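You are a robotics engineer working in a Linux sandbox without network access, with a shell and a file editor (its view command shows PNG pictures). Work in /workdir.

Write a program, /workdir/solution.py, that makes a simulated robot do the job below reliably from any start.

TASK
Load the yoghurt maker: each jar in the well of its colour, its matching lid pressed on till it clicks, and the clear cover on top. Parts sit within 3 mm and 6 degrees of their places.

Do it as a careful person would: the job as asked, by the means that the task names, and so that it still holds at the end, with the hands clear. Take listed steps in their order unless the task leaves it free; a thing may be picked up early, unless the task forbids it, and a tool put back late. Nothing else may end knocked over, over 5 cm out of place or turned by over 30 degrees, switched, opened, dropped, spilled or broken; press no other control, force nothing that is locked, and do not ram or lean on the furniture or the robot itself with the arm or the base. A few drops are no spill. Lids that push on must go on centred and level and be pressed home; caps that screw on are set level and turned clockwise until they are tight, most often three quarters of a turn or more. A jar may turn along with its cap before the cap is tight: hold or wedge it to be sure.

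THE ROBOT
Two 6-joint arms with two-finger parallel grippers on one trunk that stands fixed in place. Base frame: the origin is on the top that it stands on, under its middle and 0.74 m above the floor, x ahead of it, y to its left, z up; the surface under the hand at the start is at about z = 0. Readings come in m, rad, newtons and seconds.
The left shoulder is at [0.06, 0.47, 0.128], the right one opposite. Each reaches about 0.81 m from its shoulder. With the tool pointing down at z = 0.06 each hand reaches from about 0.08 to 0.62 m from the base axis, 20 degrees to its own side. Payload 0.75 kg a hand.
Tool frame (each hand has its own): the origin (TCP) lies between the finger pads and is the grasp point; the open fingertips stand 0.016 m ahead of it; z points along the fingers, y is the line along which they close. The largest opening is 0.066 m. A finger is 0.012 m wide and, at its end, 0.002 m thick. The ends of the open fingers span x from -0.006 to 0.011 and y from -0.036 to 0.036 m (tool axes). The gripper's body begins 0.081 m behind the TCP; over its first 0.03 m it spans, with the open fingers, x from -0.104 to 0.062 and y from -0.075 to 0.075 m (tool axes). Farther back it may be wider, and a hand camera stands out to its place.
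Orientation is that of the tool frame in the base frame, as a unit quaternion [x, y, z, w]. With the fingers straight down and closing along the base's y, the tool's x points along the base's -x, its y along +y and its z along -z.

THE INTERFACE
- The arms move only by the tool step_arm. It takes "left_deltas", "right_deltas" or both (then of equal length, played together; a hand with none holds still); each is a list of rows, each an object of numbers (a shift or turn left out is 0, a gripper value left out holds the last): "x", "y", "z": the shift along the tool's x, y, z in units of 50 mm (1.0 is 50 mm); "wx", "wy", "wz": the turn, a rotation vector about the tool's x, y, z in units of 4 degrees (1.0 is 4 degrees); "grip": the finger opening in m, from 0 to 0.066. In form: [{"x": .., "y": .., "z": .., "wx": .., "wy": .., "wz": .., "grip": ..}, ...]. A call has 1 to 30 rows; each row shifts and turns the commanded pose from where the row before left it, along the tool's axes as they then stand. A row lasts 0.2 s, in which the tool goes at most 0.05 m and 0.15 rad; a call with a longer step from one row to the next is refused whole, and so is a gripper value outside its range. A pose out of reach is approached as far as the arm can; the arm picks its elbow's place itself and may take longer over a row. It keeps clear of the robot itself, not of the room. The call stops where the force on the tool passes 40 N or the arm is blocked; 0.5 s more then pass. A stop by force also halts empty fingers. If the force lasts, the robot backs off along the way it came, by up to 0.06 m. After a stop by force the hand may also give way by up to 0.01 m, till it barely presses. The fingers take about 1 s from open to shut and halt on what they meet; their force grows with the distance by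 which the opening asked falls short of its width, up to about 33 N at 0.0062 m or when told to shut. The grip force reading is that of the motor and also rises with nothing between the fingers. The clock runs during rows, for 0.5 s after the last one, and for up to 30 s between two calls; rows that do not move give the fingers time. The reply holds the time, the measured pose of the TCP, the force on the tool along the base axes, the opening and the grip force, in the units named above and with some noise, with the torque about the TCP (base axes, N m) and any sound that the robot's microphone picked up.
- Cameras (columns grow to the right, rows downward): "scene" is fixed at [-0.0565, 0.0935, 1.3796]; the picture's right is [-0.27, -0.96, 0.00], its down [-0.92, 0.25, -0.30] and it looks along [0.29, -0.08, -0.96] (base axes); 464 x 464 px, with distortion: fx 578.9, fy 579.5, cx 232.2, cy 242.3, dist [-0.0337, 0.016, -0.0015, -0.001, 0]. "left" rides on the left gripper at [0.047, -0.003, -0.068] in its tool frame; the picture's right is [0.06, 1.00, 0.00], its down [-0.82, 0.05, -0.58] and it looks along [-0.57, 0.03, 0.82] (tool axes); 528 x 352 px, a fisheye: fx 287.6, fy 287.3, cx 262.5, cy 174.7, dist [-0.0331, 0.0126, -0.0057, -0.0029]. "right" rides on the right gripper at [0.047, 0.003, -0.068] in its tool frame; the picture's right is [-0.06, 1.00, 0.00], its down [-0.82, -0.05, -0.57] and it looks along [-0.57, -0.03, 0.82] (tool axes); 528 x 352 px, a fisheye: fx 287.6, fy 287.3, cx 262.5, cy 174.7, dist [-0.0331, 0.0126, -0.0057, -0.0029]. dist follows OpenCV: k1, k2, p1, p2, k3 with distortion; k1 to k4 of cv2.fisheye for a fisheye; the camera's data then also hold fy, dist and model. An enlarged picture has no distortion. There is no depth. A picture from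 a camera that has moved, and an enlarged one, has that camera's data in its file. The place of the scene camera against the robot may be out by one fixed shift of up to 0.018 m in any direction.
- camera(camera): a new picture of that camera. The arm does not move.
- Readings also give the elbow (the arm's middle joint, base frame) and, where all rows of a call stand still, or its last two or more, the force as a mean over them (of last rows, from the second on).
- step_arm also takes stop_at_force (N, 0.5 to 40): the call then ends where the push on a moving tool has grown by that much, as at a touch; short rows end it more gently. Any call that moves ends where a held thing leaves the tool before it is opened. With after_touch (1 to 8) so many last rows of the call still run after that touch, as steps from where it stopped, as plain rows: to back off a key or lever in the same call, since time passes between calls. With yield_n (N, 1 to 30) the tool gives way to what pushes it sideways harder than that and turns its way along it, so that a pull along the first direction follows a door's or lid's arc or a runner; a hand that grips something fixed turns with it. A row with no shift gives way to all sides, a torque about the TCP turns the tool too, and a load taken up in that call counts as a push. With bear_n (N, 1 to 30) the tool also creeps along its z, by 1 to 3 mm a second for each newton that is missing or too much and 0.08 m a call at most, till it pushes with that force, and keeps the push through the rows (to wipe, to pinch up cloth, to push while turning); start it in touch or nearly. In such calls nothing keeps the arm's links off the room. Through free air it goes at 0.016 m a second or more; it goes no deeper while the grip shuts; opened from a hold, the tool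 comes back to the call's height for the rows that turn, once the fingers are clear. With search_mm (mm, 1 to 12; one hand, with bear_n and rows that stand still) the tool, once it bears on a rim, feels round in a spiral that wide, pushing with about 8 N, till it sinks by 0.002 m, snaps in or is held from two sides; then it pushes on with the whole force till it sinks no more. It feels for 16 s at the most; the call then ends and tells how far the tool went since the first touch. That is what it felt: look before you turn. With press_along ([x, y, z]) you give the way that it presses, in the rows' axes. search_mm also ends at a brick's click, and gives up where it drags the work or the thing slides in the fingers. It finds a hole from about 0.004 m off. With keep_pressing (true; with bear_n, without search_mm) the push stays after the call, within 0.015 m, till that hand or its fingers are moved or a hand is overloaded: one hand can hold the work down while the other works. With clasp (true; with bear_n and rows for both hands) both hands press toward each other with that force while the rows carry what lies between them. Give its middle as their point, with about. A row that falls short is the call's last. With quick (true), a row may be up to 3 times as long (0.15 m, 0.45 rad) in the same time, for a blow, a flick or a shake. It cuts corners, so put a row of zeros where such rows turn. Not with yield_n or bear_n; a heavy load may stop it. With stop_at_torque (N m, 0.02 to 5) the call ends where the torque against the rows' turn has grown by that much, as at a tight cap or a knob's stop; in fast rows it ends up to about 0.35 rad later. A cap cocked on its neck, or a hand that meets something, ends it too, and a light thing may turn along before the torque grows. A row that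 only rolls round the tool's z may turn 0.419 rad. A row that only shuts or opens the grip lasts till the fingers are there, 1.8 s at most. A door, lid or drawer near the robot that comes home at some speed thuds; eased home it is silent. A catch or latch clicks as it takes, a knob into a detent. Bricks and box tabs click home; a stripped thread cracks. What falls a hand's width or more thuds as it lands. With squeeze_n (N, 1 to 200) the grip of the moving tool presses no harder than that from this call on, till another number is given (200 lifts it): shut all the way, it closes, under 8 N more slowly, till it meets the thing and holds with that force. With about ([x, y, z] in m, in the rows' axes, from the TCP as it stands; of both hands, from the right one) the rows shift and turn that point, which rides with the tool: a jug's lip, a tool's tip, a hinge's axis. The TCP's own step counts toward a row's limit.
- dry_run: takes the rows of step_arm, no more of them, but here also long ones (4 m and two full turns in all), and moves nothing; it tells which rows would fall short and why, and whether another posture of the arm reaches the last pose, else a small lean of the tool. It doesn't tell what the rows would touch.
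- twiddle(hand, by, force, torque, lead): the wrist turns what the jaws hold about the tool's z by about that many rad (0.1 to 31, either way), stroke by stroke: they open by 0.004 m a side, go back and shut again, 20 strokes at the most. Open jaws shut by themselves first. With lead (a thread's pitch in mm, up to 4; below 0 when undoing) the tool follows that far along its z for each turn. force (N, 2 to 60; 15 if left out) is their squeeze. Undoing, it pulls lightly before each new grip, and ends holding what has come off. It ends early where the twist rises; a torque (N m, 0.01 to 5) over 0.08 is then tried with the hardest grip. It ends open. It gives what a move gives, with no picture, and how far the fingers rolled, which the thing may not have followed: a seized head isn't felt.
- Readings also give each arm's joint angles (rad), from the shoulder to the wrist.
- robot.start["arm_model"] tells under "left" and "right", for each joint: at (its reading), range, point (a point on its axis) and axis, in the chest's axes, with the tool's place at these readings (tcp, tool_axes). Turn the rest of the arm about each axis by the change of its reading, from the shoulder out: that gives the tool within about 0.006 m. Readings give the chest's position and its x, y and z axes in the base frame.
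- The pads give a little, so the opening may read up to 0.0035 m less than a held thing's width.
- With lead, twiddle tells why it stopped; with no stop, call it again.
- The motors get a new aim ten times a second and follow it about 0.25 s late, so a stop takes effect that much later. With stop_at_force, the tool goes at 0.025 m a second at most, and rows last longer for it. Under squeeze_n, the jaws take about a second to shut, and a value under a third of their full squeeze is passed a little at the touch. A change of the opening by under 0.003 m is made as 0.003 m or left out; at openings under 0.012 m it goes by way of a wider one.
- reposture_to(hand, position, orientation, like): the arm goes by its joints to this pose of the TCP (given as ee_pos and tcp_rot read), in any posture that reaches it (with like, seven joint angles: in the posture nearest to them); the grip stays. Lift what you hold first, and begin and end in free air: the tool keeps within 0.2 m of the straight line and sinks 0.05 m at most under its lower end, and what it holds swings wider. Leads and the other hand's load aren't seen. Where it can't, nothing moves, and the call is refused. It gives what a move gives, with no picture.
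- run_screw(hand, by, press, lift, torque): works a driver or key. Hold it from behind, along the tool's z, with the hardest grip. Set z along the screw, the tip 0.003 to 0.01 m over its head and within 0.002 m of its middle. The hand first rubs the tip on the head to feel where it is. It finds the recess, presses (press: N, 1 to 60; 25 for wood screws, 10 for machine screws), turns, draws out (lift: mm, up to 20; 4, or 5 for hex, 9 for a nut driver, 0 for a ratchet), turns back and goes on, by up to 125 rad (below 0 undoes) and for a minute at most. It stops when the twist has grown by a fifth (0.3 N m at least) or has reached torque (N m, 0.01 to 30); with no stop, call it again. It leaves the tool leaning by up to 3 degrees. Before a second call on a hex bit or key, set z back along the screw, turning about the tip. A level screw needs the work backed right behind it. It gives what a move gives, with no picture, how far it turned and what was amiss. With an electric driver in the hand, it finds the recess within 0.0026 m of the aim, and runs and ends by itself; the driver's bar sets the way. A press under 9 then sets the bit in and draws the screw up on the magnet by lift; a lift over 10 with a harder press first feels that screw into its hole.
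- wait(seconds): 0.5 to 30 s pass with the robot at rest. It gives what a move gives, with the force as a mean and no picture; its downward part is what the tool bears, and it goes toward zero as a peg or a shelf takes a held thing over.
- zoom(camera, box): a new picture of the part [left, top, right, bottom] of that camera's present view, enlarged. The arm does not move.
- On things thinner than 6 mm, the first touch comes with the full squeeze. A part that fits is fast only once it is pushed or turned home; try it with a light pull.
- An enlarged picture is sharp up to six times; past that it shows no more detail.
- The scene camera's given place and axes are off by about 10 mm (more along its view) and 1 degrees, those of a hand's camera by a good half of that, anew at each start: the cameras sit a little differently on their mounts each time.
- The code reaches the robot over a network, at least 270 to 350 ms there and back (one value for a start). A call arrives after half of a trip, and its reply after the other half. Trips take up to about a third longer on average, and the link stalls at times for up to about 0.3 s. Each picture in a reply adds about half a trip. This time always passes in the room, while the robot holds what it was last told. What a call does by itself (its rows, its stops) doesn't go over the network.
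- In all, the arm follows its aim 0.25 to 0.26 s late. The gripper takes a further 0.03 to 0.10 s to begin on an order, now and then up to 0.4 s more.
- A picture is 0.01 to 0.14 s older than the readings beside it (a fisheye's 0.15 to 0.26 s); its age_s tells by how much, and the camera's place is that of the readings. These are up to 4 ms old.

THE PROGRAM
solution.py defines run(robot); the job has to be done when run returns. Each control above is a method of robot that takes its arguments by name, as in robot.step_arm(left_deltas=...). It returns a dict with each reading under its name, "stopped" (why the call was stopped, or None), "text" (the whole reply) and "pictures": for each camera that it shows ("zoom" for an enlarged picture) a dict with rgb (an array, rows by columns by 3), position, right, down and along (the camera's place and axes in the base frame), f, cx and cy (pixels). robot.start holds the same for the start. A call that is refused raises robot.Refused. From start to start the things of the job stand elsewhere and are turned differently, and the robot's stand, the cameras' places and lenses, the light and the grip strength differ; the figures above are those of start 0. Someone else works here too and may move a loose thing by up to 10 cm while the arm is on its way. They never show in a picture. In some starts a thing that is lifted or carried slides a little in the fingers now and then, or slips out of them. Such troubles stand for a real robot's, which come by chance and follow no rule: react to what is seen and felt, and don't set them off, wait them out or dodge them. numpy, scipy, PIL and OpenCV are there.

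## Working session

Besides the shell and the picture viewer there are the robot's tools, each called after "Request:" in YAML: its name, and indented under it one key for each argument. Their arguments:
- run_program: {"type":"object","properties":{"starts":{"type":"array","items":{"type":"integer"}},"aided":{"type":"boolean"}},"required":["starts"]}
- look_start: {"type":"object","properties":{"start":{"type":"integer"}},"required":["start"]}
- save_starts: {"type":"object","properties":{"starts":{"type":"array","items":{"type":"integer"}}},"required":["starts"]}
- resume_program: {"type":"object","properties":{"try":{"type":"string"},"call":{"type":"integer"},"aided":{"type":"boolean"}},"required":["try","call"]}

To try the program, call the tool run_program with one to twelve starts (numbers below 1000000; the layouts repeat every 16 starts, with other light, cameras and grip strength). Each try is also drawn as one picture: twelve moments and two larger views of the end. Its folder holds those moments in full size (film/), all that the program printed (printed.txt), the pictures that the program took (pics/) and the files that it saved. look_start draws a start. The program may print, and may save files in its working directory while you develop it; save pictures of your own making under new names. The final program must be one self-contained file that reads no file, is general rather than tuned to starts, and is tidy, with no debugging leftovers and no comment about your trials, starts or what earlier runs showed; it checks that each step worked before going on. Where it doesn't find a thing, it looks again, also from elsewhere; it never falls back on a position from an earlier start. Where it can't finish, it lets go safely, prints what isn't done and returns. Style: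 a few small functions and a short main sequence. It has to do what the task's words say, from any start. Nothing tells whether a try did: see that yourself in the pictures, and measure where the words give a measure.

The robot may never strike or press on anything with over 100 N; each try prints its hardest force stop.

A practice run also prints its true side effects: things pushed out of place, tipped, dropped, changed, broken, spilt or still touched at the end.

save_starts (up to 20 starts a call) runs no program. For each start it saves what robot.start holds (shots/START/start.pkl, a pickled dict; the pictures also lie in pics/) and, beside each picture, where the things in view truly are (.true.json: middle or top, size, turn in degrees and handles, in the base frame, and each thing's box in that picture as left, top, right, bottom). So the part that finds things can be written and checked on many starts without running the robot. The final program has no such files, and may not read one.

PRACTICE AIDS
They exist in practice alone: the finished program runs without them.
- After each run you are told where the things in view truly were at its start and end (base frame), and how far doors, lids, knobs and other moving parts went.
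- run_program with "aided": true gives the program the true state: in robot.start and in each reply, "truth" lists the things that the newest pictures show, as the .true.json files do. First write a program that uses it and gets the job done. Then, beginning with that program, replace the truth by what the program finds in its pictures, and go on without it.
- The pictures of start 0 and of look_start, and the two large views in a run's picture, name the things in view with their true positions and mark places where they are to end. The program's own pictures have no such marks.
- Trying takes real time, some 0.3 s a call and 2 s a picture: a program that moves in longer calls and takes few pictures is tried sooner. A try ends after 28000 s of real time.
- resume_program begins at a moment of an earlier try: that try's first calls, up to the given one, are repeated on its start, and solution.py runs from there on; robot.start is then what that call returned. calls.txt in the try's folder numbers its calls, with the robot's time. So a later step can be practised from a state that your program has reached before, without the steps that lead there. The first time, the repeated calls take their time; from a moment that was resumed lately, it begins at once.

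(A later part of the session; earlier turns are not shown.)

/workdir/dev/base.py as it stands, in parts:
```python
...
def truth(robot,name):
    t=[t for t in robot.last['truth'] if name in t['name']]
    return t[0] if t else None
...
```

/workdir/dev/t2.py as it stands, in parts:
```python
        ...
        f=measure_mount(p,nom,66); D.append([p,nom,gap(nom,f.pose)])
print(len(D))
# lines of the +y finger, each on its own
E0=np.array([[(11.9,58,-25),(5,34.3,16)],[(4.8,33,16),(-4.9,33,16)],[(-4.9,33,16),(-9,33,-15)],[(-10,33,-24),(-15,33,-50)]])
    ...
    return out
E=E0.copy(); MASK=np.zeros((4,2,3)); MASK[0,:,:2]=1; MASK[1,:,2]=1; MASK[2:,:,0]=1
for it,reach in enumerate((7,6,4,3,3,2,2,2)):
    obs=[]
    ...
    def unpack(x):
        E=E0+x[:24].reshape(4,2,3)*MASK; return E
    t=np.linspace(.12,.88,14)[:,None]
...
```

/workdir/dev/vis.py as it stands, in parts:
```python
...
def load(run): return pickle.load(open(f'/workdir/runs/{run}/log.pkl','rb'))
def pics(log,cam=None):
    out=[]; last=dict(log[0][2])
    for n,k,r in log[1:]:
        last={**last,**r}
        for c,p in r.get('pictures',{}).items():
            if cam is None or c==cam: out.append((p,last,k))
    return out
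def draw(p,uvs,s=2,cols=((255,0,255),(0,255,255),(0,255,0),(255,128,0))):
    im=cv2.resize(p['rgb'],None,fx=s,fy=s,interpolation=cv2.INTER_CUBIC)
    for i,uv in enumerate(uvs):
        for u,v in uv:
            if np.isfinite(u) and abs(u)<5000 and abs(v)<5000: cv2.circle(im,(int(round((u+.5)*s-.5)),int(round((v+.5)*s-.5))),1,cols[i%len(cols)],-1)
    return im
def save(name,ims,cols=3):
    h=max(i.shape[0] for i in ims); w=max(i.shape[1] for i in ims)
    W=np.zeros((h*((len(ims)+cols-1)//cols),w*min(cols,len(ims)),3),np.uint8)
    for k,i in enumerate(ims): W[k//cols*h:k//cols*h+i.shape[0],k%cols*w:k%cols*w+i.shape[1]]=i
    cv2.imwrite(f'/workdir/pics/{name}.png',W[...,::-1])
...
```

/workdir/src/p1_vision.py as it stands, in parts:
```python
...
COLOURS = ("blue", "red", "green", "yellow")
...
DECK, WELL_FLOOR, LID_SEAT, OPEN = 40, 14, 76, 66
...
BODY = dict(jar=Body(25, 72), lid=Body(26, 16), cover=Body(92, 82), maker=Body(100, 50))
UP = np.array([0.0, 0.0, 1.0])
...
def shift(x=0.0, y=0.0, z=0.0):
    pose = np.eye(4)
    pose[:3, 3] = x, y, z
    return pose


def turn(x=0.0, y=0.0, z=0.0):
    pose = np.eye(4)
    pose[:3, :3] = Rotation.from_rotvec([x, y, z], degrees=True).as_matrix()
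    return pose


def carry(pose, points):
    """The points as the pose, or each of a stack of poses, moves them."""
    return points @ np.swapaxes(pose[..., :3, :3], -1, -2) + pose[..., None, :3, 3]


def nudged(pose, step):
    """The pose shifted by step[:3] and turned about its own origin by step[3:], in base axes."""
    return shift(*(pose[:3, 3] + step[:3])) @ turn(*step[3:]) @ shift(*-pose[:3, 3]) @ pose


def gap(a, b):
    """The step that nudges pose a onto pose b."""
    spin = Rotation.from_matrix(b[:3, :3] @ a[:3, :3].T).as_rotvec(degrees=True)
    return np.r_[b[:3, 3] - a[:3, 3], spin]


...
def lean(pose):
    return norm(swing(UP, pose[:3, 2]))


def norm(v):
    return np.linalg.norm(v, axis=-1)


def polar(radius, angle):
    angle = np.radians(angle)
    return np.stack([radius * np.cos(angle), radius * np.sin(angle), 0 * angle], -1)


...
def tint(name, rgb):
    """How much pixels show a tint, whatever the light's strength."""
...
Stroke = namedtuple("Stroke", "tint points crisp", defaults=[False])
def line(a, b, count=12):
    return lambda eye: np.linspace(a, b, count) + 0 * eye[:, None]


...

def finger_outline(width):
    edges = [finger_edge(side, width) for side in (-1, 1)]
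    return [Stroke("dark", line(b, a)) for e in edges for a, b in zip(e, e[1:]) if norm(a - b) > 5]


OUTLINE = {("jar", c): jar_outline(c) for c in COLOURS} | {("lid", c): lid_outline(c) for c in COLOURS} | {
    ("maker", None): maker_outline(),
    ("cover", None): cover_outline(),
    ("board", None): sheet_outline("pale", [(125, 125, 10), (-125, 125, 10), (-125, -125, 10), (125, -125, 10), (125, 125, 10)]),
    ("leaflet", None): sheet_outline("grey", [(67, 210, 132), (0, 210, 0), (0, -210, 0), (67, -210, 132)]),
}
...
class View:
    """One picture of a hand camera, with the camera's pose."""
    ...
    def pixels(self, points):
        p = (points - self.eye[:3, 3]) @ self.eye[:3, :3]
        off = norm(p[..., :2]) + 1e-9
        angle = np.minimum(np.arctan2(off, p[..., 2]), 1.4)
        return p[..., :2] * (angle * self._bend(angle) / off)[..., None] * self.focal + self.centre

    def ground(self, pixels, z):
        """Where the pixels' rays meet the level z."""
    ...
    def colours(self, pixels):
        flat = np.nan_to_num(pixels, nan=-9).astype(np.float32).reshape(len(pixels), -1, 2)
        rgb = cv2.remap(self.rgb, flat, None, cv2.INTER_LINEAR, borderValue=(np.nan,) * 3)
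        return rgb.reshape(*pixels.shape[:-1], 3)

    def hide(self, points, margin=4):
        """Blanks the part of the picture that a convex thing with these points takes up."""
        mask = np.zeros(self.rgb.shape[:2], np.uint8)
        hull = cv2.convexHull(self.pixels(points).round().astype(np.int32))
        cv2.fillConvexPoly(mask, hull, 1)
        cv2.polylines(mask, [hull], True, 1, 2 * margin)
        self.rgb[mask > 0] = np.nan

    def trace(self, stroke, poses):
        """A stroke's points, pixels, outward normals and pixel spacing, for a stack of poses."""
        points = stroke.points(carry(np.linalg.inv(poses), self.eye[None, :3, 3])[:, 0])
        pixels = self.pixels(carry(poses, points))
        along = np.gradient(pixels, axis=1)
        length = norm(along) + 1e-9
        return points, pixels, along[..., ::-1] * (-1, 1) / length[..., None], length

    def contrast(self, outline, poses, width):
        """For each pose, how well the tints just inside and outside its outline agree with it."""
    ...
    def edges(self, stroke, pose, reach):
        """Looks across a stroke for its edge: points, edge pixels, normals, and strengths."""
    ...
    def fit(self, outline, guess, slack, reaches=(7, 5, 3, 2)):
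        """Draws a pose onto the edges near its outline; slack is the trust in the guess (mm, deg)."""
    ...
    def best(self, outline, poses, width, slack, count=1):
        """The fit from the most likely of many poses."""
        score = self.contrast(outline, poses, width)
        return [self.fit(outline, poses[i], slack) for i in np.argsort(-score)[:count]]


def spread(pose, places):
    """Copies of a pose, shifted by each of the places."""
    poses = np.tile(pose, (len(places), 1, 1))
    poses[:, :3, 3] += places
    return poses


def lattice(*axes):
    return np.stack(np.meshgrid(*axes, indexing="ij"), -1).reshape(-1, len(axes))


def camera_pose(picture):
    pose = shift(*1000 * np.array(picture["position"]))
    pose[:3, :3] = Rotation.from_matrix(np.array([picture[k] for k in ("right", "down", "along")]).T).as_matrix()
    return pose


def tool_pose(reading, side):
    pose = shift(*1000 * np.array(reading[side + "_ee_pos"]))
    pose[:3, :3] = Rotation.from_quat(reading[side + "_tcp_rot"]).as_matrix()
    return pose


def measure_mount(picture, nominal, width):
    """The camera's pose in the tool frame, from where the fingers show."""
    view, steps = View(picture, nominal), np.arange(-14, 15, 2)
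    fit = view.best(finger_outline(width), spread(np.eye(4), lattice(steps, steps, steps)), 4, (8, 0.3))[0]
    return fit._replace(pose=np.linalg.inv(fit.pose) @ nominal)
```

View /workdir/pics/m.png

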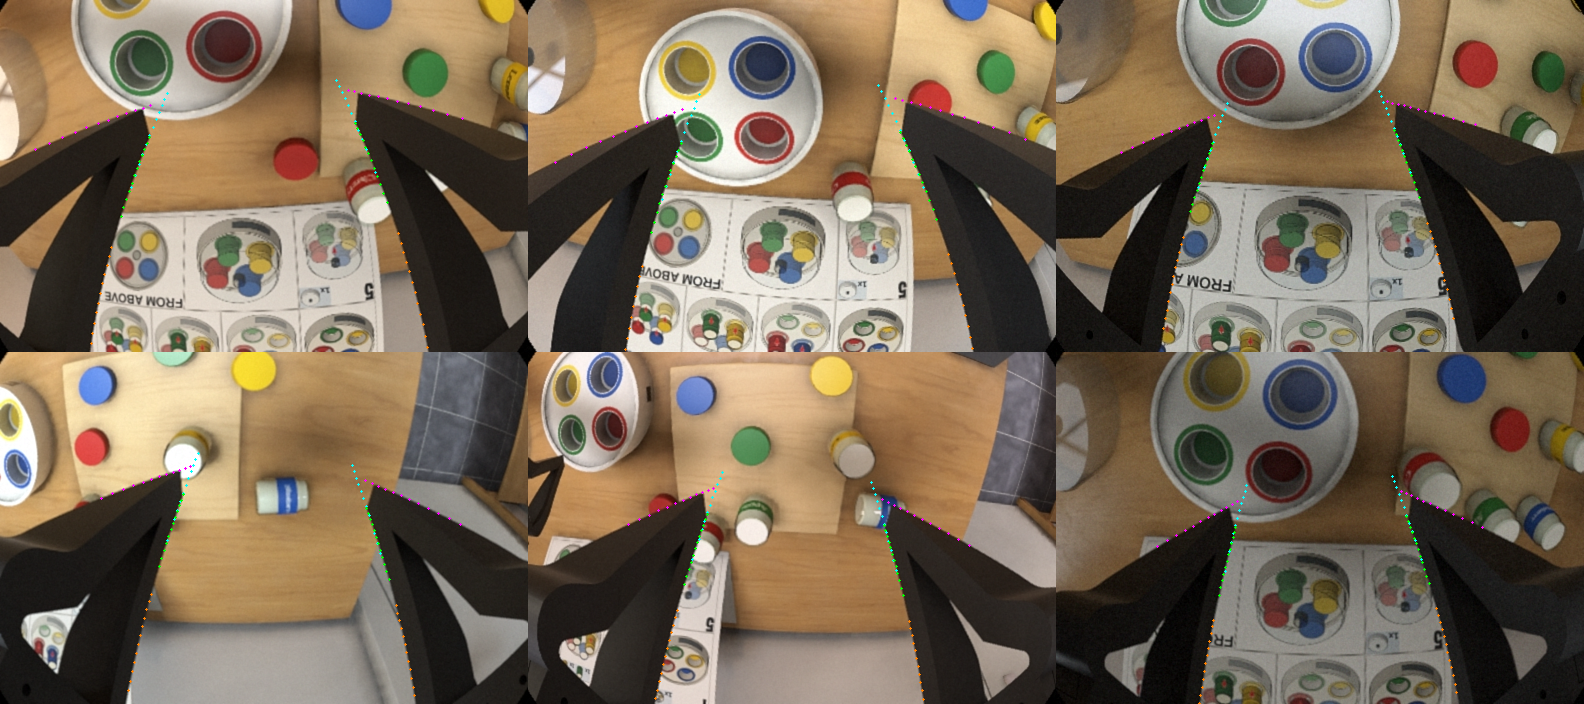

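```bash
cd /workdir/dev && python3 - <<'E'
s=open('t2.py').read()
s=s.replace("E=E0+x[:24].reshape(4,2,3)*MASK; return E","E=E0+x[:24].reshape(4,2,3)*MASK; E[1,0,0]=E[0,1,0]; E[1,1,0]=E[2,0,0]; return E")
s=s.replace("MASK[0,:,:2]=1; MASK[1,:,2]=1; MASK[2:,:,0]=1","MASK[0,:,0]=1; MASK[0,0,1]=1; MASK[2:,:,0]=1")
s=s.replace("(7,6,4,3,3,2,2,2)","(7,6,4,3,2,2)")
open('t2.py','w').write(s)
E
time python3 t2.py
```

```text
109
0  mean [-0.6 -0.3  1.1 -0.   0.  -0. ] sd [4.2 2.6 5.9 0.6 0.7 0.4] rms [5.7 3.1 2.1 2.1 4.7 4.3 2.8 2.3]
1  mean [-0.6 -0.3  1.1 -0.  -0.  -0. ] sd [4.  2.5 5.9 0.6 0.8 0.4] rms [4.8 2.9 2.  2.2 3.9 3.  2.3 2.5]
2  mean [-0.6 -0.3  1.1 -0.  -0.  -0. ] sd [4.  2.5 5.9 0.7 0.8 0.4] rms [3.6 2.6 1.8 2.1 3.2 2.4 1.9 2. ]
3  mean [-0.6 -0.3  1.1 -0.  -0.  -0. ] sd [4.  2.5 6.  0.7 0.8 0.4] rms [3.  2.3 1.7 1.9 2.8 2.1 1.6 1.8]
4  mean [-0.6 -0.3  1.1 -0.  -0.  -0. ] sd [4.  2.5 6.  0.7 0.8 0.4] rms [2.5 2.  1.5 1.7 2.4 1.7 1.3 1.5]
5  mean [-0.6 -0.3  1.1 -0.  -0.  -0. ] sd [4.  2.5 6.  0.7 0.8 0.4] rms [2.5 2.  1.5 1.7 2.4 1.8 1.4 1.6]
[[ 19.5  43.9 -25.    9.   34.3  16. ]
 [  9.   33.   16.   -1.1  33.   16. ]
 [ -1.1  33.   16.   -6.5  33.  -15. ]
 [ -8.   33.  -24.  -12.5  33.  -50. ]]
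[[ 0.6  0.1 -0.  -0.2 -0.1 -0.2 -0.1 -0.3 -0.2 -0.1 -0.1 -0.1  0.3  0.3]
 [-0.3 -0.3 -0.3 -0.3 -0.3 -0.4 -0.2 -0.2 -0.3 -0.3 -0.3 -0.1 -0.  -0.2]
 [ 0.1  0.   0.1  0.2  0.1 -0.   0.2  0.3  0.2  0.2  0.2  0.2 -0.1  0.2]
 [-0.1  0.1  0.1 -0.1  0.2 -0.1 -0.2  0.4  0.1  0.4 -0.  -0.2 -0.1  0.3]
 [-0.1  0.2 -0.  -0.  -0.  -0.1 -0.1 -0.4 -0.4 -0.2 -0.3 -0.1  0.   0.5]
 [ 0.4  0.3  0.2  0.1  0.   0.   0.1  0.  -0.1 -0.3 -0.4 -0.4 -0.4 -0.4]
 [-0.1 -0.2 -0.1 -0.2 -0.1  0.  -0.1  0.   0.1  0.   0.  -0.3 -0.2 -0.1]
 [-0.1  0.2  0.2  0.1  0.1 -0.   0.2  0.   0.1  0.1  0.1  0.1  0.2  0.2]]
[-1.3 -0.2  2.5  0.1 -0.2 -0. ]
[ 0.1 -0.3 -0.4 -0.2  0.2  0. ]
[-0.3 -0.1  1.2] [2.5 3.  6.6]
real	0m56.686s
user	1m2.437s
sys	0m1.715s
```

```bash
cd /workdir/dev && cat > t3.py <<'E'
import sys,glob,os,pickle; sys.path.insert(0,'/workdir/dev'); sys.path.insert(0,'/workdir/src')
from p1_vision import *
import p1_vision as V, vis
np.set_printoptions(precision=1,suppress=True,linewidth=160)
def mk(D):
    def finger_edge(side,width):
        edge=np.array([D,(9,34.3,16),(9,33,16),(-1.1,33,16),(-7.5,33,-21),(-12.5,33,-50)])
        return ((edge + (0, (width - OPEN) / 2, 0)) * (1, side, 1))[::-side]
    return finger_edge
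ims=[]
for run in ('004_start0','004_start2'):
    log=vis.load(run); P=vis.pics(log,'right')
    ws=[round(r['right_grip_width']*1000) for p,r,k in P]; print(ws)
    V.finger_edge=mk((19.5,43.9,-25))
    p,r,k=P[0]; nom=np.linalg.inv(tool_pose(r,'right'))@camera_pose(p); f=measure_mount(p,nom,66); print(gap(nom,f.pose),f.support)
    seen=set()
    for (p,r,k),w in zip(P,ws):
        if w in seen or w==66 or 'dist' not in p or p.get('model')!='fisheye': continue
        seen.add(w); v=View(p,f.pose); uv=[]
        for D in ((19.5,43.9,-25),(14.8,58,-25)):
            V.finger_edge=mk(D); uv.append(np.concatenate([v.trace(s,np.eye(4)[None])[1][0] for s in finger_outline(w)]))
        ims.append(vis.draw(p,uv,1))
vis.save('m',ims[:6],3)
E
python3 t3.py
```

```text
[66, 66, 66, 66, 66, 66, 66, 66, 66, 66, 66, 66, 66, 66, 66, 66, 66, 66, 66, 66, 66, 66, 66, 50, 30, 0, 66]
[ 3.1  2.6 -5.8 -0.6  0.2  0.1] 0.959292232026995
[66, 66, 66, 66, 66, 66, 66, 66, 66, 66, 66, 66, 66, 66, 66, 66, 66, 66, 66, 66, 66, 66, 66, 50, 30, 0, 66]
[-1.7  2.2  2.2 -0.4 -0.4 -0.2] 0.9072116436429538
```

View /workdir/pics/m.png

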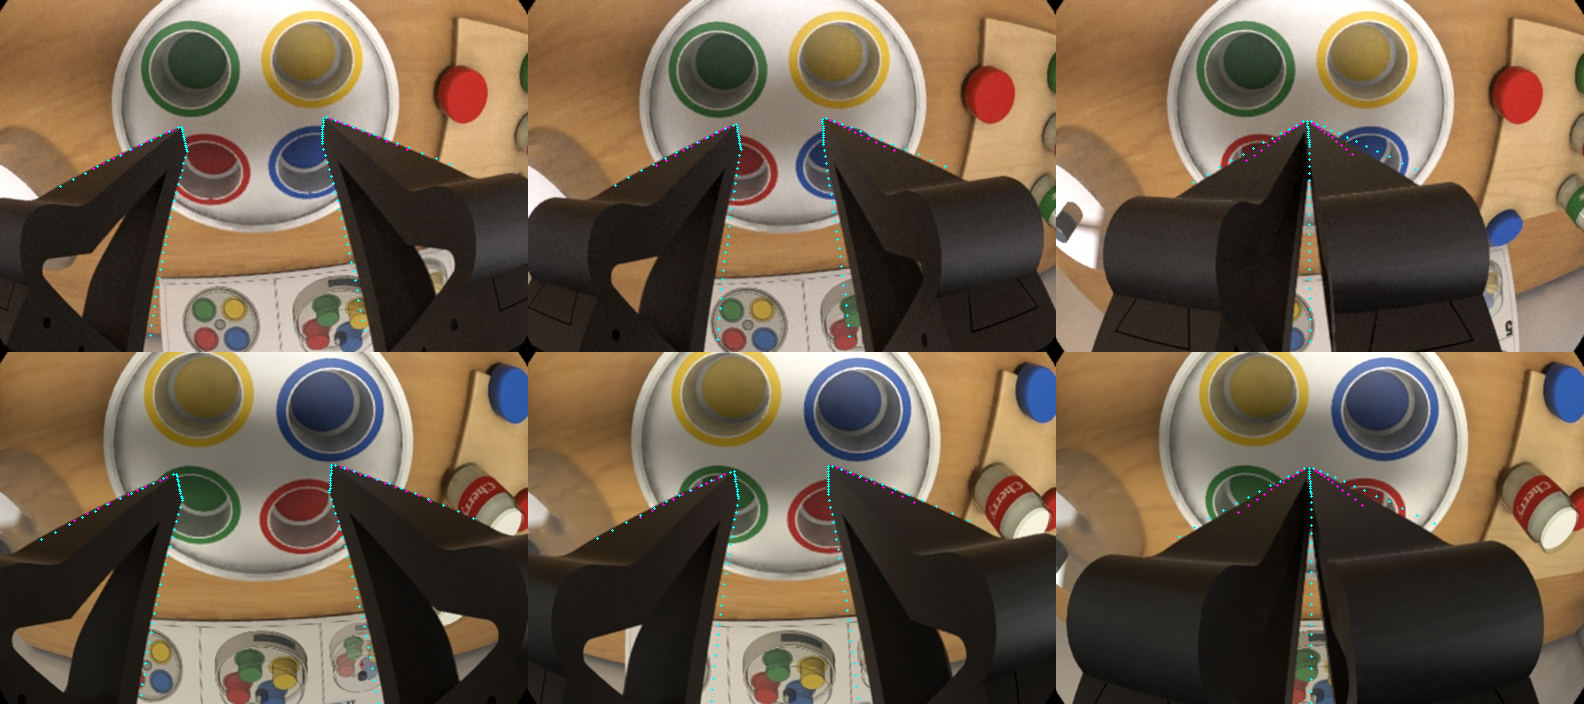

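```bash
cd /workdir/dev && python3 - <<'E'
s=open('t2.py').read()
s=s.replace("print(len(D))","""D=[d+[[(d[0],66)]] for d in D[:70]]
for run in ('004_start0','004_start2'):
    P=vis.pics(vis.load(run),'right'); p,r,k=P[-1]; nom=np.linalg.inv(tool_pose(r,'right'))@camera_pose(p)
    D.append([p,nom,gap(nom,measure_mount(p,nom,66).pose),[(q[0],q[1]['right_grip_width']*1000) for q in P[-4:]]*4])
""")
a=s.index("E=E0.copy()"); 
s=s[:a]+'''
E0=np.array([[(17,50,-25),(9,34.3,16)],[(9,33,16),(-1.1,33,16)],[(-1.1,33,16),(-4.5,34.2,-15)],[(-5.5,34.6,-24),(-9,36,-50)]])
def lines(E,w=66):
    out=[]
    for sd in (-1,1):
        for a,b in (E+(0,(w-66)/2,0))*(1,sd,1): out.append((a,b) if sd==1 else (b,a))
    return out
E=E0.copy(); MASK=np.zeros((4,2,3)); MASK[0,:,:2]=1; MASK[2:,:,:2]=1; MASK[2,0,1]=0
t=np.linspace(.12,.88,14)[:,None]
for it,reach in enumerate((7,6,4,3,2,2)):
    obs=[]
    for i,(p0,nom,d,pl) in enumerate(D):
      for p,w in pl:
        v=View(p,nudged(nom,d)); o=[]
        for j,(a,b) in enumerate(lines(E,w)):
            a,b=a+.12*(b-a),b+.12*(a-b)
            pts,tg,n,st,_=v.edges(Stroke('dark',line(a,b,14)),np.eye(4),reach)
            o.append((tg,n,(np.nan_to_num(st)>.15)&np.isfinite(tg[:,0])&(w>10 or j%4==0)))
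        obs.append((v,np.nan_to_num(np.concatenate([x[0] for x in o])),np.concatenate([x[1] for x in o]),np.concatenate([x[2] for x in o]),i,w))
    def unpack(x):
        E=E0+x[:24].reshape(4,2,3)*MASK; E[1,0,0]=E[0,1,0]; E[1,1,0]=E[2,0,0]; return E
    def res(x):
        E=unpack(x); r=[]; Xs={}
        for v,tg,n,ok,i,w in obs:
            if w not in Xs: Xs[w]=np.concatenate([a+t*(b-a) for a,b in lines(E,w)])
            d=x[24+6*i:30+6*i]; v.eye=nudged(D[i][1],d); e=((v.pixels(Xs[w])-tg)*n).sum(1)*ok
            sc=reach/4; r.append(np.sign(e)*sc*np.sqrt(np.log1p((e/sc)**2))/.6); r.append(np.r_[D[i][1][:3,:3].T@d[:3],d[3:]]/[2.7,2.7,6.6,.6,.6,.6])
        return np.concatenate(r+[x[:24]/10])
    x0=np.r_[(E-E0).ravel(),np.concatenate([d[2] for d in D])]
    S=lil_matrix((118*len(obs)+24,len(x0))); S[:,:24]=1
    for k,o in enumerate(obs): S[118*k:118*k+118,24+6*o[4]:30+6*o[4]]=1
    o=least_squares(res,x0,jac_sparsity=S,max_nfev=20,x_scale='jac')
    E=unpack(o.x); dd=o.x[24:].reshape(-1,6)
    for i in range(len(D)): D[i][2]=dd[i]
    r=o.fun[:-24].reshape(len(obs),118)[:,:112].reshape(len(obs),8,14)*.6
    print(it,'mean',dd.mean(0),'sd',dd.std(0),'rms',(np.sqrt((r**2).mean((0,2)))*10))
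print(E.reshape(4,6)); print(np.sqrt((r[-4:]**2).mean(2))*10)
'''
open('t2.py','w').write(s)
E
time python3 t2.py
```

```text
0 mean [-0.3 -0.1  1.  -0.1 -0.1 -0. ] sd [4.9 3.4 6.2 0.5 0.9 0.7] rms [ 8.3  6.7 17.4  1.5  7.2  2.5 17.2  8.6]
1 mean [-0.4 -0.1  0.9 -0.1  0.2 -0. ] sd [5.2 3.4 5.9 0.5 0.6 0.7] rms [ 7.3  5.6 17.1  1.4  6.2  4.6 16.7  2.3]
2 mean [-0.5 -0.2  1.  -0.1  0.2 -0. ] sd [5.3 3.3 5.8 0.5 0.5 0.6] rms [ 4.8  4.8 11.6  1.3  4.2  4.  11.4  1.5]
3 mean [-0.5 -0.2  1.  -0.1  0.1 -0. ] sd [5.3 3.2 5.8 0.5 0.3 0.5] rms [3.4 3.8 8.5 1.3 2.7 3.5 8.3 1.4]
4 mean [-0.5 -0.1  1.  -0.1  0.1 -0. ] sd [5.2 3.1 5.9 0.5 0.3 0.4] rms [2.2 2.9 5.6 1.1 1.7 2.5 5.4 1.2]
5 mean [-0.5 -0.2  1.  -0.1  0.1 -0. ] sd [5.2 3.1 5.9 0.5 0.3 0.4] rms [2.3 2.9 5.6 1.1 1.8 2.5 5.4 1.2]
[[ 21.1  53.8 -25.   12.3  37.2  16. ]
 [ 12.3  33.   16.   -4.2  33.   16. ]
 [ -4.2  33.   16.    0.1  36.5 -15. ]
 [ -5.7  37.2 -24.  -15.1  39.7 -50. ]]
[[0.  3.3 5.9 0.4 0.  3.1 5.4 0.6]
 [4.6 3.1 6.5 0.9 0.  0.8 5.3 0.7]
 [5.3 0.  0.  0.  3.4 0.  0.  0. ]
 [0.  3.5 5.8 0.9 0.  3.  6.3 1. ]]
real	1m6.207s
user	1m17.091s
sys	0m2.927s
```

```bash
cd /workdir/dev && sed -i 's/\[(-1.1,33,16),(-4.5,34.2,-15)\],\[(-5.5,34.6,-24),(-9,36,-50)\]/[(-1.1,33,16),(-8.4,34.2,-13)],[(-10.7,34.6,-21.8),(-17.9,36,-48.3)]/; s/MASK\[2,0,1\]=0/MASK[2,0,1]=0; MASK[0,1,1]=0/; s/(17,50,-25),(9,34.3,16)/(17.5,50,-25),(9,34.3,16)/' t2.py && time python3 t2.py
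```

```text
0 mean [-0.6 -0.1  0.9 -0.1  0.1 -0.1] sd [5.2 3.4 5.9 0.5 0.4 0.5] rms [8.6 6.7 2.8 3.4 7.1 2.7 5.1 1.6]
1 mean [-0.5 -0.2  0.8 -0.1  0.1 -0.1] sd [5.  3.2 5.9 0.4 0.3 0.4] rms [7.5 5.1 1.9 1.7 6.3 3.4 3.3 1.8]
2 mean [-0.5 -0.1  0.8 -0.1  0.1 -0.1] sd [5.  3.2 5.9 0.4 0.3 0.4] rms [4.6 3.3 1.6 1.7 3.7 2.7 1.8 1.6]
3 mean [-0.5 -0.1  0.8 -0.1  0.1 -0.1] sd [5.  3.2 5.9 0.3 0.3 0.3] rms [3.1 2.6 1.5 1.6 2.3 1.9 1.6 1.5]
4 mean [-0.5 -0.1  0.8 -0.1  0.1 -0. ] sd [5.  3.1 5.9 0.3 0.3 0.3] rms [1.9 1.8 1.3 1.4 1.4 1.3 1.3 1.3]
5 mean [-0.5 -0.1  0.8 -0.1  0.1 -0.1] sd [5.  3.1 5.9 0.3 0.3 0.3] rms [1.9 1.8 1.4 1.5 1.4 1.3 1.4 1.4]
[[ 21.6  53.1 -25.   13.   34.3  16. ]
 [ 13.   33.   16.   -0.8  33.   16. ]
 [ -0.8  33.   16.  -11.5  36.  -13. ]
 [-14.7  36.9 -21.8 -24.4  39.5 -48.3]]
[[0.  0.5 1.4 1.4 0.  0.9 1.7 1.3]
 [4.  2.5 1.3 1.6 0.  1.4 1.  1.4]
 [4.6 0.  0.  0.  2.5 0.  0.  0. ]
 [0.  2.2 1.4 1.8 0.  1.  1.2 2.5]]
real	0m54.872s
user	1m6.715s
sys	0m1.535s
```

```bash
cd /workdir/dev && cat > t3.py <<'E'
import sys,glob,os,pickle; sys.path.insert(0,'/workdir/dev'); sys.path.insert(0,'/workdir/src')
from p1_vision import *
import p1_vision as V, vis
np.set_printoptions(precision=1,suppress=True,linewidth=160)
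cam=np.array([47,0,-69.]); base=np.array([(19.5,43.9,-25),(9,34.3,16),(9,33,16),(-1.1,33,16),(-7.5,33,-21),(-12.5,33,-50)])
def mk(k):
    edge=cam+(base-cam)*np.array(k)[:,None]
    def finger_edge(side,width): return ((edge + (0, (width - OPEN) / 2, 0)) * (1, side, 1))[::-side]
    V.finger_edge=finger_edge; return edge
obs=[]
for run in ('004_start0','004_start2'):
    P=vis.pics(vis.load(run),'right'); mk([1]*6)
    p,r,k=P[-1]; nom=np.linalg.inv(tool_pose(r,'right'))@camera_pose(p); f=measure_mount(p,nom,66); print(gap(nom,f.pose),f.support)
    obs+=[(View(q[0],f.pose),q[1]['right_grip_width']*1000,q[0]) for q in P[-4:-1]]
k=np.ones(6)
def sc(k):
    mk(k); return sum(v.contrast(finger_outline(w),np.eye(4)[None],1.0)[0] for v,w,p in obs)
for it in range(3):
    for j in (0,4,5):
        ks=np.arange(.9,1.4,.01); k[j]=ks[np.argmax([sc(np.where(np.arange(6)==j,x,k)) for x in ks])]
    print(k*100,sc(k))
print(mk(k))
vis.save('m',[vis.draw(p,[np.concatenate([v.trace(s,np.eye(4)[None])[1][0] for s in finger_outline(w)])],1) for v,w,p in obs],3)
E
python3 t3.py
```

```text
[ 3.1  2.5 -5.7 -0.5  0.2  0.1] 0.9677470976330491
[-1.6  1.9  1.9 -0.4 -0.4 -0.2] 0.8860636568626121
[110. 100. 100. 100. 109. 114.] 3.2415965716374147
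[110. 100. 100. 100. 107. 114.] 3.3400748790053023
[110. 100. 100. 100. 107. 114.] 3.3400748790053023
[[ 16.7  48.3 -20.6]
 [  9.   34.3  16. ]
 [  9.   33.   16. ]
 [ -1.1  33.   16. ]
 [-11.3  35.3 -17.6]
 [-20.8  37.6 -47.3]]
```

```bash
cd /workdir/src && python3 - <<'E'
s=open('p1_vision.py').read()
a=s.index("def finger_edge"); b=s.index("def finger_outline")
s=s[:a]+'''FINGER_EDGE = np.array([(16.7, 48.3, -20.6), (9, 34.3, 16), (9, 33, 16), (-1.1, 33, 16),
                        (-11.3, 35.3, -17.6), (-20.8, 37.6, -47.3)])
FINGER_ROOT = np.array([(28, 58, -35), (28, 78, -35), (30, 85, -60), (-35, 38, -66)])


def finger(points, side, width):
    return ((points + (0, (width - OPEN) / 2, 0)) * (1, side, 1))[::-side]


'''+s[b:]
s=s.replace("edges = [finger_edge(side, width) for side in (-1, 1)]","edges = [finger(FINGER_EDGE, side, width) for side in (-1, 1)]")
s+='''

def snapshot(picture, nominal, mount, width):
    """A view with the fingers blanked out, and the tool's pose at that moment."""
    tool = camera_pose(picture) @ np.linalg.inv(nominal)
    view = View(picture, tool @ mount)
    for side in (-1, 1):
        view.hide(carry(tool, finger(np.r_[FINGER_EDGE, FINGER_ROOT], side, width)), 2)
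    view.tool = tool
    return view


def hull(kind, pose, grow=0):
    """Points on the two end circles of a round thing."""
    radius, height = BODY[kind]
    ring = polar(radius + grow, np.arange(0, 360, 15))
    return carry(pose, np.r_[ring, ring + height * UP])


def middle(kind, pose):
    return pose[:3, 3] + pose[:3, 2] * BODY[kind].height / 2


def guesses(view, key):
    """Poses that a thing might have, going by the picture's tints alone."""
    kind, colour = key
    name = colour or dict(maker="red", cover="blue").get(kind)
    if name is None:
        places = view.ground(view.grid[::12, ::12].reshape(-1, 2), 0)
        places = places[norm(places - view.eye[:3, 3]) < 800]
        yaws = range(0, 90, 6) if kind == "board" else range(-12, 13, 6)
        return np.concatenate([spread(turn(z=yaw), places) for yaw in yaws]), 7
    seeds = view.grid[::3, ::3][tint(name, view.rgb[::3, ::3]) > (0.05 if kind == "cover" else 0.3)]
    if kind == "maker":
        seeds = (seeds[:, None] + polar(12, np.arange(0, 360, 90))[:, :2]).reshape(-1, 2)[::7]
        places = view.ground(seeds, DECK) - DECK * UP
        return np.concatenate([spread(turn(z=yaw) @ shift(*-polar(56, 45)), places) for yaw in range(0, 360, 8)]), 4
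    if kind != "jar":
        return spread(shift(z=-BODY[kind].height), view.ground(seeds, BODY[kind].height + 4)), 3
    poses = []
    for slant, step, level in ((0, 360, 46), (50, 30, 45), (90, 15, 28)):
        for yaw in range(0, 360, step):
            pose = turn(z=yaw) @ turn(y=slant)
            facing = view.eye[:3, 3] - view.ground(seeds, level)
            facing -= np.outer(facing @ pose[:3, 2], pose[:3, 2])
            facing *= 25 / norm(facing)[:, None]
            poses.append(spread(pose @ shift(z=-41), view.ground(seeds, level + facing[:, 2]) - facing))
    return np.concatenate(poses), 2.5


def search(view, key):
    """The best fit of a thing anywhere in the picture."""
    poses, width = guesses(view, key)
    fits = view.best(OUTLINE[key], poses, width, (15, 3 if key[1] is None else 20), 3) if len(poses) else []
    return max(fits, key=lambda fit: fit.support * fit.seen, default=None)


def track(view, key, guess, span, slack):
    """The best fit of a thing within span of a guessed pose."""
    steps = np.arange(-span, span + 0.1, 3)
    poses = spread(guess, lattice(steps, steps, steps[abs(steps) < 16][::2]))
    return view.best(OUTLINE[key], poses, 3.5, slack)[0]
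'''
s=s.replace("""        flat = np.nan_to_num(pixels, nan=-9).astype(np.float32).reshape(len(pixels), -1, 2)
        rgb = cv2.remap(self.rgb, flat, None, cv2.INTER_LINEAR, borderValue=(np.nan,) * 3)
        return rgb.reshape(*pixels.shape[:-1], 3)
""","""        flat = np.nan_to_num(pixels, nan=-9).astype(np.float32).reshape(len(pixels), -1, 2)
        return np.concatenate([cv2.remap(self.rgb, flat[i:i + 30000], None, cv2.INTER_LINEAR, borderValue=(np.nan,) * 3)
                               for i in range(0, len(flat), 30000)])
""")
open('p1_vision.py','w').write(s)
E
cat > /workdir/dev/tv.py <<'E'
import sys,glob,os,pickle,time; sys.path.insert(0,'/workdir/dev'); sys.path.insert(0,'/workdir/src')
from p1_vision import *
import vis
np.set_printoptions(precision=1,suppress=True,linewidth=170)
NAMES={('jar','blue'):'blueberry yoghurt jar',('jar','red'):'cherry yoghurt jar',('jar','green'):'apple yoghurt jar',('jar','yellow'):'lemon yoghurt jar',('maker',None):'yoghurt maker',('cover',None):'clear cover',('board',None):'yoghurt board',('leaflet',None):'yoghurt leaflet'}|{('lid',c):c+' jar lid' for c in COLOURS}
def calib(log):
    out={}
    for side in ('left','right'):
        P=[x for x in vis.pics(log,side) if x[1][side+'_grip_width']>.0655][:3]
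        if not P: continue
        nom=np.linalg.inv(tool_pose(P[0][1],side))@camera_pose(P[0][0])
        out[side]=(nom,max((measure_mount(p,nom,66) for p,r,k in P),key=lambda f:f.support).pose)
    return out
def views(run):
    log=vis.load(run); C=calib(log); T={t['name']:t for t in log[0][2].get('truth',[])}
    for p,r,k in vis.pics(log):
        T={**T,**{t['name']:t for t in r.get('truth',[])}}
        if k.get('camera') not in C or p.get('model')!='fisheye': continue
        side=k['camera']; v=snapshot(p,*C[side],r[side+'_grip_width']*1000); v.pic=p; v.side=side; v.truth=T; v.r=r
        yield v
def centre(key,pose):
    if key[0] in BODY: return middle(key[0],pose)
    return carry(pose,np.array([[0,0,5.]] if key[0]=='board' else [[96.5,0,133]]))[0]
def overlay(v,fits,s=1,mask=False):
    p=dict(v.pic)
    if mask: p['rgb']=np.nan_to_num(v.rgb,nan=128).astype(np.uint8)
    return vis.draw(p,[np.concatenate([v.trace(st,f.pose[None])[1][0] for st in OUTLINE[k]]) for k,f in fits],s)
RUNS=sorted(os.path.basename(r) for r in glob.glob('/workdir/runs/009*'))
E
cat > /workdir/dev/t4.py <<'E'
from tv import *
ims=[]
for run in sys.argv[1:]:
    V=list(views(run))[:6]
    for v in V:
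        fits=[]; t0=time.time(); o=''
        for key in OUTLINE:
            f=search(v,key)
            if f is None or f.support<.3: continue
            fits.append((key,f)); t=v.truth[NAMES[key]]; e=centre(key,f.pose)-1000*np.array(t['centre'])
            o+=' | %s%s %d/%d (%d,%d,%d)%s'%(key[0][:3],(key[1] or ' ')[0],f.support*100,f.seen*100,*e,' t%d/%d'%(lean(f.pose),t['tilt']) if key[1] else '')
        print(v.side,'%.1fs'%(time.time()-t0),o); ims.append(overlay(v,fits,1,True))
vis.save('m',ims,3)
E
cd /workdir/dev && python3 t4.py 009_start21
```

```text
left 1.3s  | jarb 67/99 (-10,5,0) t0/0 | jarr 88/49 (-14,6,-1) t44/48 | jarg 67/99 (-15,6,-1) t3/0 | lidb 64/51 (67,-116,-4) t11/0 | lidr 83/46 (-13,7,-7) t5/0 | lidg 62/99 (157,1,-9) t33/0 | lidy 39/99 (160,-116,-8) t13/0 | mak  95/28 (-19,7,3) | boa  63/51 (-16,6,-3) | lea  80/28 (189,335,-7)
right 2.0s  | jarb 62/99 (507,-506,-15) t60/0 | jarr 50/99 (415,-325,-9) t88/48 | jarg 71/90 (0,15,-1) t6/0 | jary 62/99 (511,-450,-17) t67/0 | lidb 88/99 (375,-260,-4) t9/0 | lidr 62/99 (622,-471,-7) t4/0 | lidg 75/99 (182,0,-9) t15/0 | lidy 70/99 (640,-476,-5) t4/0 | mak  96/34 (3,0,3) | cov  55/43 (-37,351,33) | boa  59/42 (29,0,-2) | lea  91/51 (9,6,-2)
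left 2.0s  | jarb 84/99 (-8,9,-7) t2/0 | jarr 37/99 (-178,154,-17) t91/48 | jarg 76/99 (-13,9,-8) t3/0 | jary 68/99 (-8,12,-5) t2/0 | lidb 93/99 (-14,12,-6) t5/0 | lidr 85/99 (-11,11,-8) t6/0 | lidg 91/99 (-12,12,-3) t8/0 | lidy 93/99 (-9,12,-1) t15/0 | mak  98/81 (-17,13,-5) | boa  65/86 (-12,11,-10)
right 2.0s  | jarb 56/99 (-192,-218,-15) t63/0 | jarr 42/99 (-175,126,-3) t54/48 | jarg 57/99 (-182,4,-7) t56/0 | jary 58/99 (631,-436,-13) t59/0 | lidb 89/99 (0,12,-1) t3/0 | lidr 81/99 (0,22,-1) t5/0 | lidg 84/99 (-1,16,0) t3/0 | lidy 65/99 (789,-461,-2) t6/0 | mak  98/81 (3,7,6) | cov  38/77 (-34,334,18) | boa  52/87 (308,-344,-2) | lea  84/49 (23,11,-5)
left 1.8s  | jarb 80/99 (0,13,-7) t1/0 | jarr 80/99 (-23,17,-9) t60/48 | jarg 53/99 (-201,44,-14) t58/0 | jary 80/99 (0,15,-6) t1/0 | lidb 71/99 (197,228,-11) t15/0 | lidr 83/99 (-9,16,-4) t3/0 | lidg 88/99 (-6,17,-7) t4/0 | lidy 90/99 (0,19,-8) t4/0 | boa  34/78 (0,17,-10) | lea  31/74 (-310,153,-4)
right 1.3s  | jarb 48/99 (231,-462,-19) t95/0 | jarr 56/99 (180,-81,-12) t84/48 | jarg 38/99 (150,-350,-18) t85/0 | jary 38/99 (252,-421,-19) t84/0 | lidb 71/99 (442,-236,0) t22/0 | lidr 73/99 (351,-401,-4) t23/0 | lidg 56/99 (325,-374,-5) t15/0 | lidy 72/99 (338,-442,-6) t15/0 | mak  96/35 (-2,15,13) | boa  53/96 (310,-331,-8) | lea  77/53 (14,18,5)
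```

```bash
cd /workdir/dev && cat >> tv.py <<'E'
def crop(v,key,f,size=380,pad=14):
    uv=np.concatenate([v.trace(st,f.pose[None])[1][0] for st in OUTLINE[key]]); uv=uv[np.isfinite(uv[:,0])]
    c=(uv.max(0)+uv.min(0))/2; h=(uv.max(0)-uv.min(0)).max()/2+pad; s=size/(2*h)
    im=cv2.warpAffine(v.pic['rgb'],np.array([[s,0,-s*(c[0]-h)],[0,s,-s*(c[1]-h)]]),(size,size),flags=cv2.INTER_CUBIC)
    im=(255*(im/max(150,np.percentile(im,98))).clip(0,1)**.8).astype(np.uint8)
    P=lambda q:tuple(int(round(x)) for x in (q-c+h)*s)
    for q in uv: cv2.circle(im,P(q),1,(255,0,255),-1)
    v.fit(OUTLINE[key],f.pose,(.01,.01),(2,)); pts,tg,good,m=v.debug
    for q in tg[good]: cv2.circle(im,P(q),1,(0,255,255),-1)
    cv2.putText(im,'%d/%d t%d'%(f.support*100,f.seen*100,lean(f.pose)),(3,14),0,.5,(255,255,255),1)
    return im
def hovers(run):
    V=list(views(run))[6:]; out=[]
    for a,b in zip(V[::2],V[1::2]):
        key=min((k for k in NAMES if k[0] in ('jar','lid','cover')),key=lambda k:norm(1000*np.array(a.truth[NAMES[k]]['centre'][:2])-b.tool[:2,3]))
        out.append((key,a,b))
    return out
E
cat > t5.py <<'E'
from tv import *
ims=[]
for run in sys.argv[2:]:
    for key,a,b in hovers(run):
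        if key[0]!=sys.argv[1]: continue
        f=search(a,key)
        if f is None: continue
        g=track(b,key,f.pose,9,(10,15)); t=a.truth[NAMES[key]]
        print(run,key,'%d %d'%(f.support*100,g.support*100),centre(key,f.pose)-1000*np.array(t['centre']),gap(f.pose,g.pose)[:3],'tilt %d %d / %d'%(lean(f.pose),lean(g.pose),t['tilt']))
        ims+=[crop(a,key,f),crop(b,key,g)]
vis.save('m',ims[:16],4)
E
python3 t5.py jar 009_start18 009_start21
```

```text
009_start18 ('jar', 'red') 73 68 [ 2.2 -2.7  0. ] [-1.1  0.5 -0.3] tilt 1 1 / 0
009_start18 ('jar', 'blue') 75 63 [ 3.4  4.1 -1.5] [-1.  -0.5  0. ] tilt 83 82 / 90
009_start18 ('jar', 'yellow') 76 61 [ 3.  -0.2  0.1] [-0.8 -0.3 -0.8] tilt 1 1 / 0
009_start18 ('jar', 'green') 41 47 [ 162.2 -247.8  -22.9] [ 2.2 -8.1 -1.1] tilt 99 102 / 0
009_start21 ('jar', 'red') 60 11 [1293.6 -914.2  -24.4] [12.3  0.6 14.6] tilt 101 91 / 48
009_start21 ('jar', 'blue') 68 64 [-5.8  3.5 -1.2] [1.9 0.1 1. ] tilt 3 3 / 0
009_start21 ('jar', 'yellow') 55 53 [ 247.6 -334.7  -22.3] [ 10.2 -12.2   2.4] tilt 101 105 / 0
009_start21 ('jar', 'green') 44 37 [ 132.9 -238.3  -29.2] [ 1.8 -0.3  4.1] tilt 100 99 / 0
```

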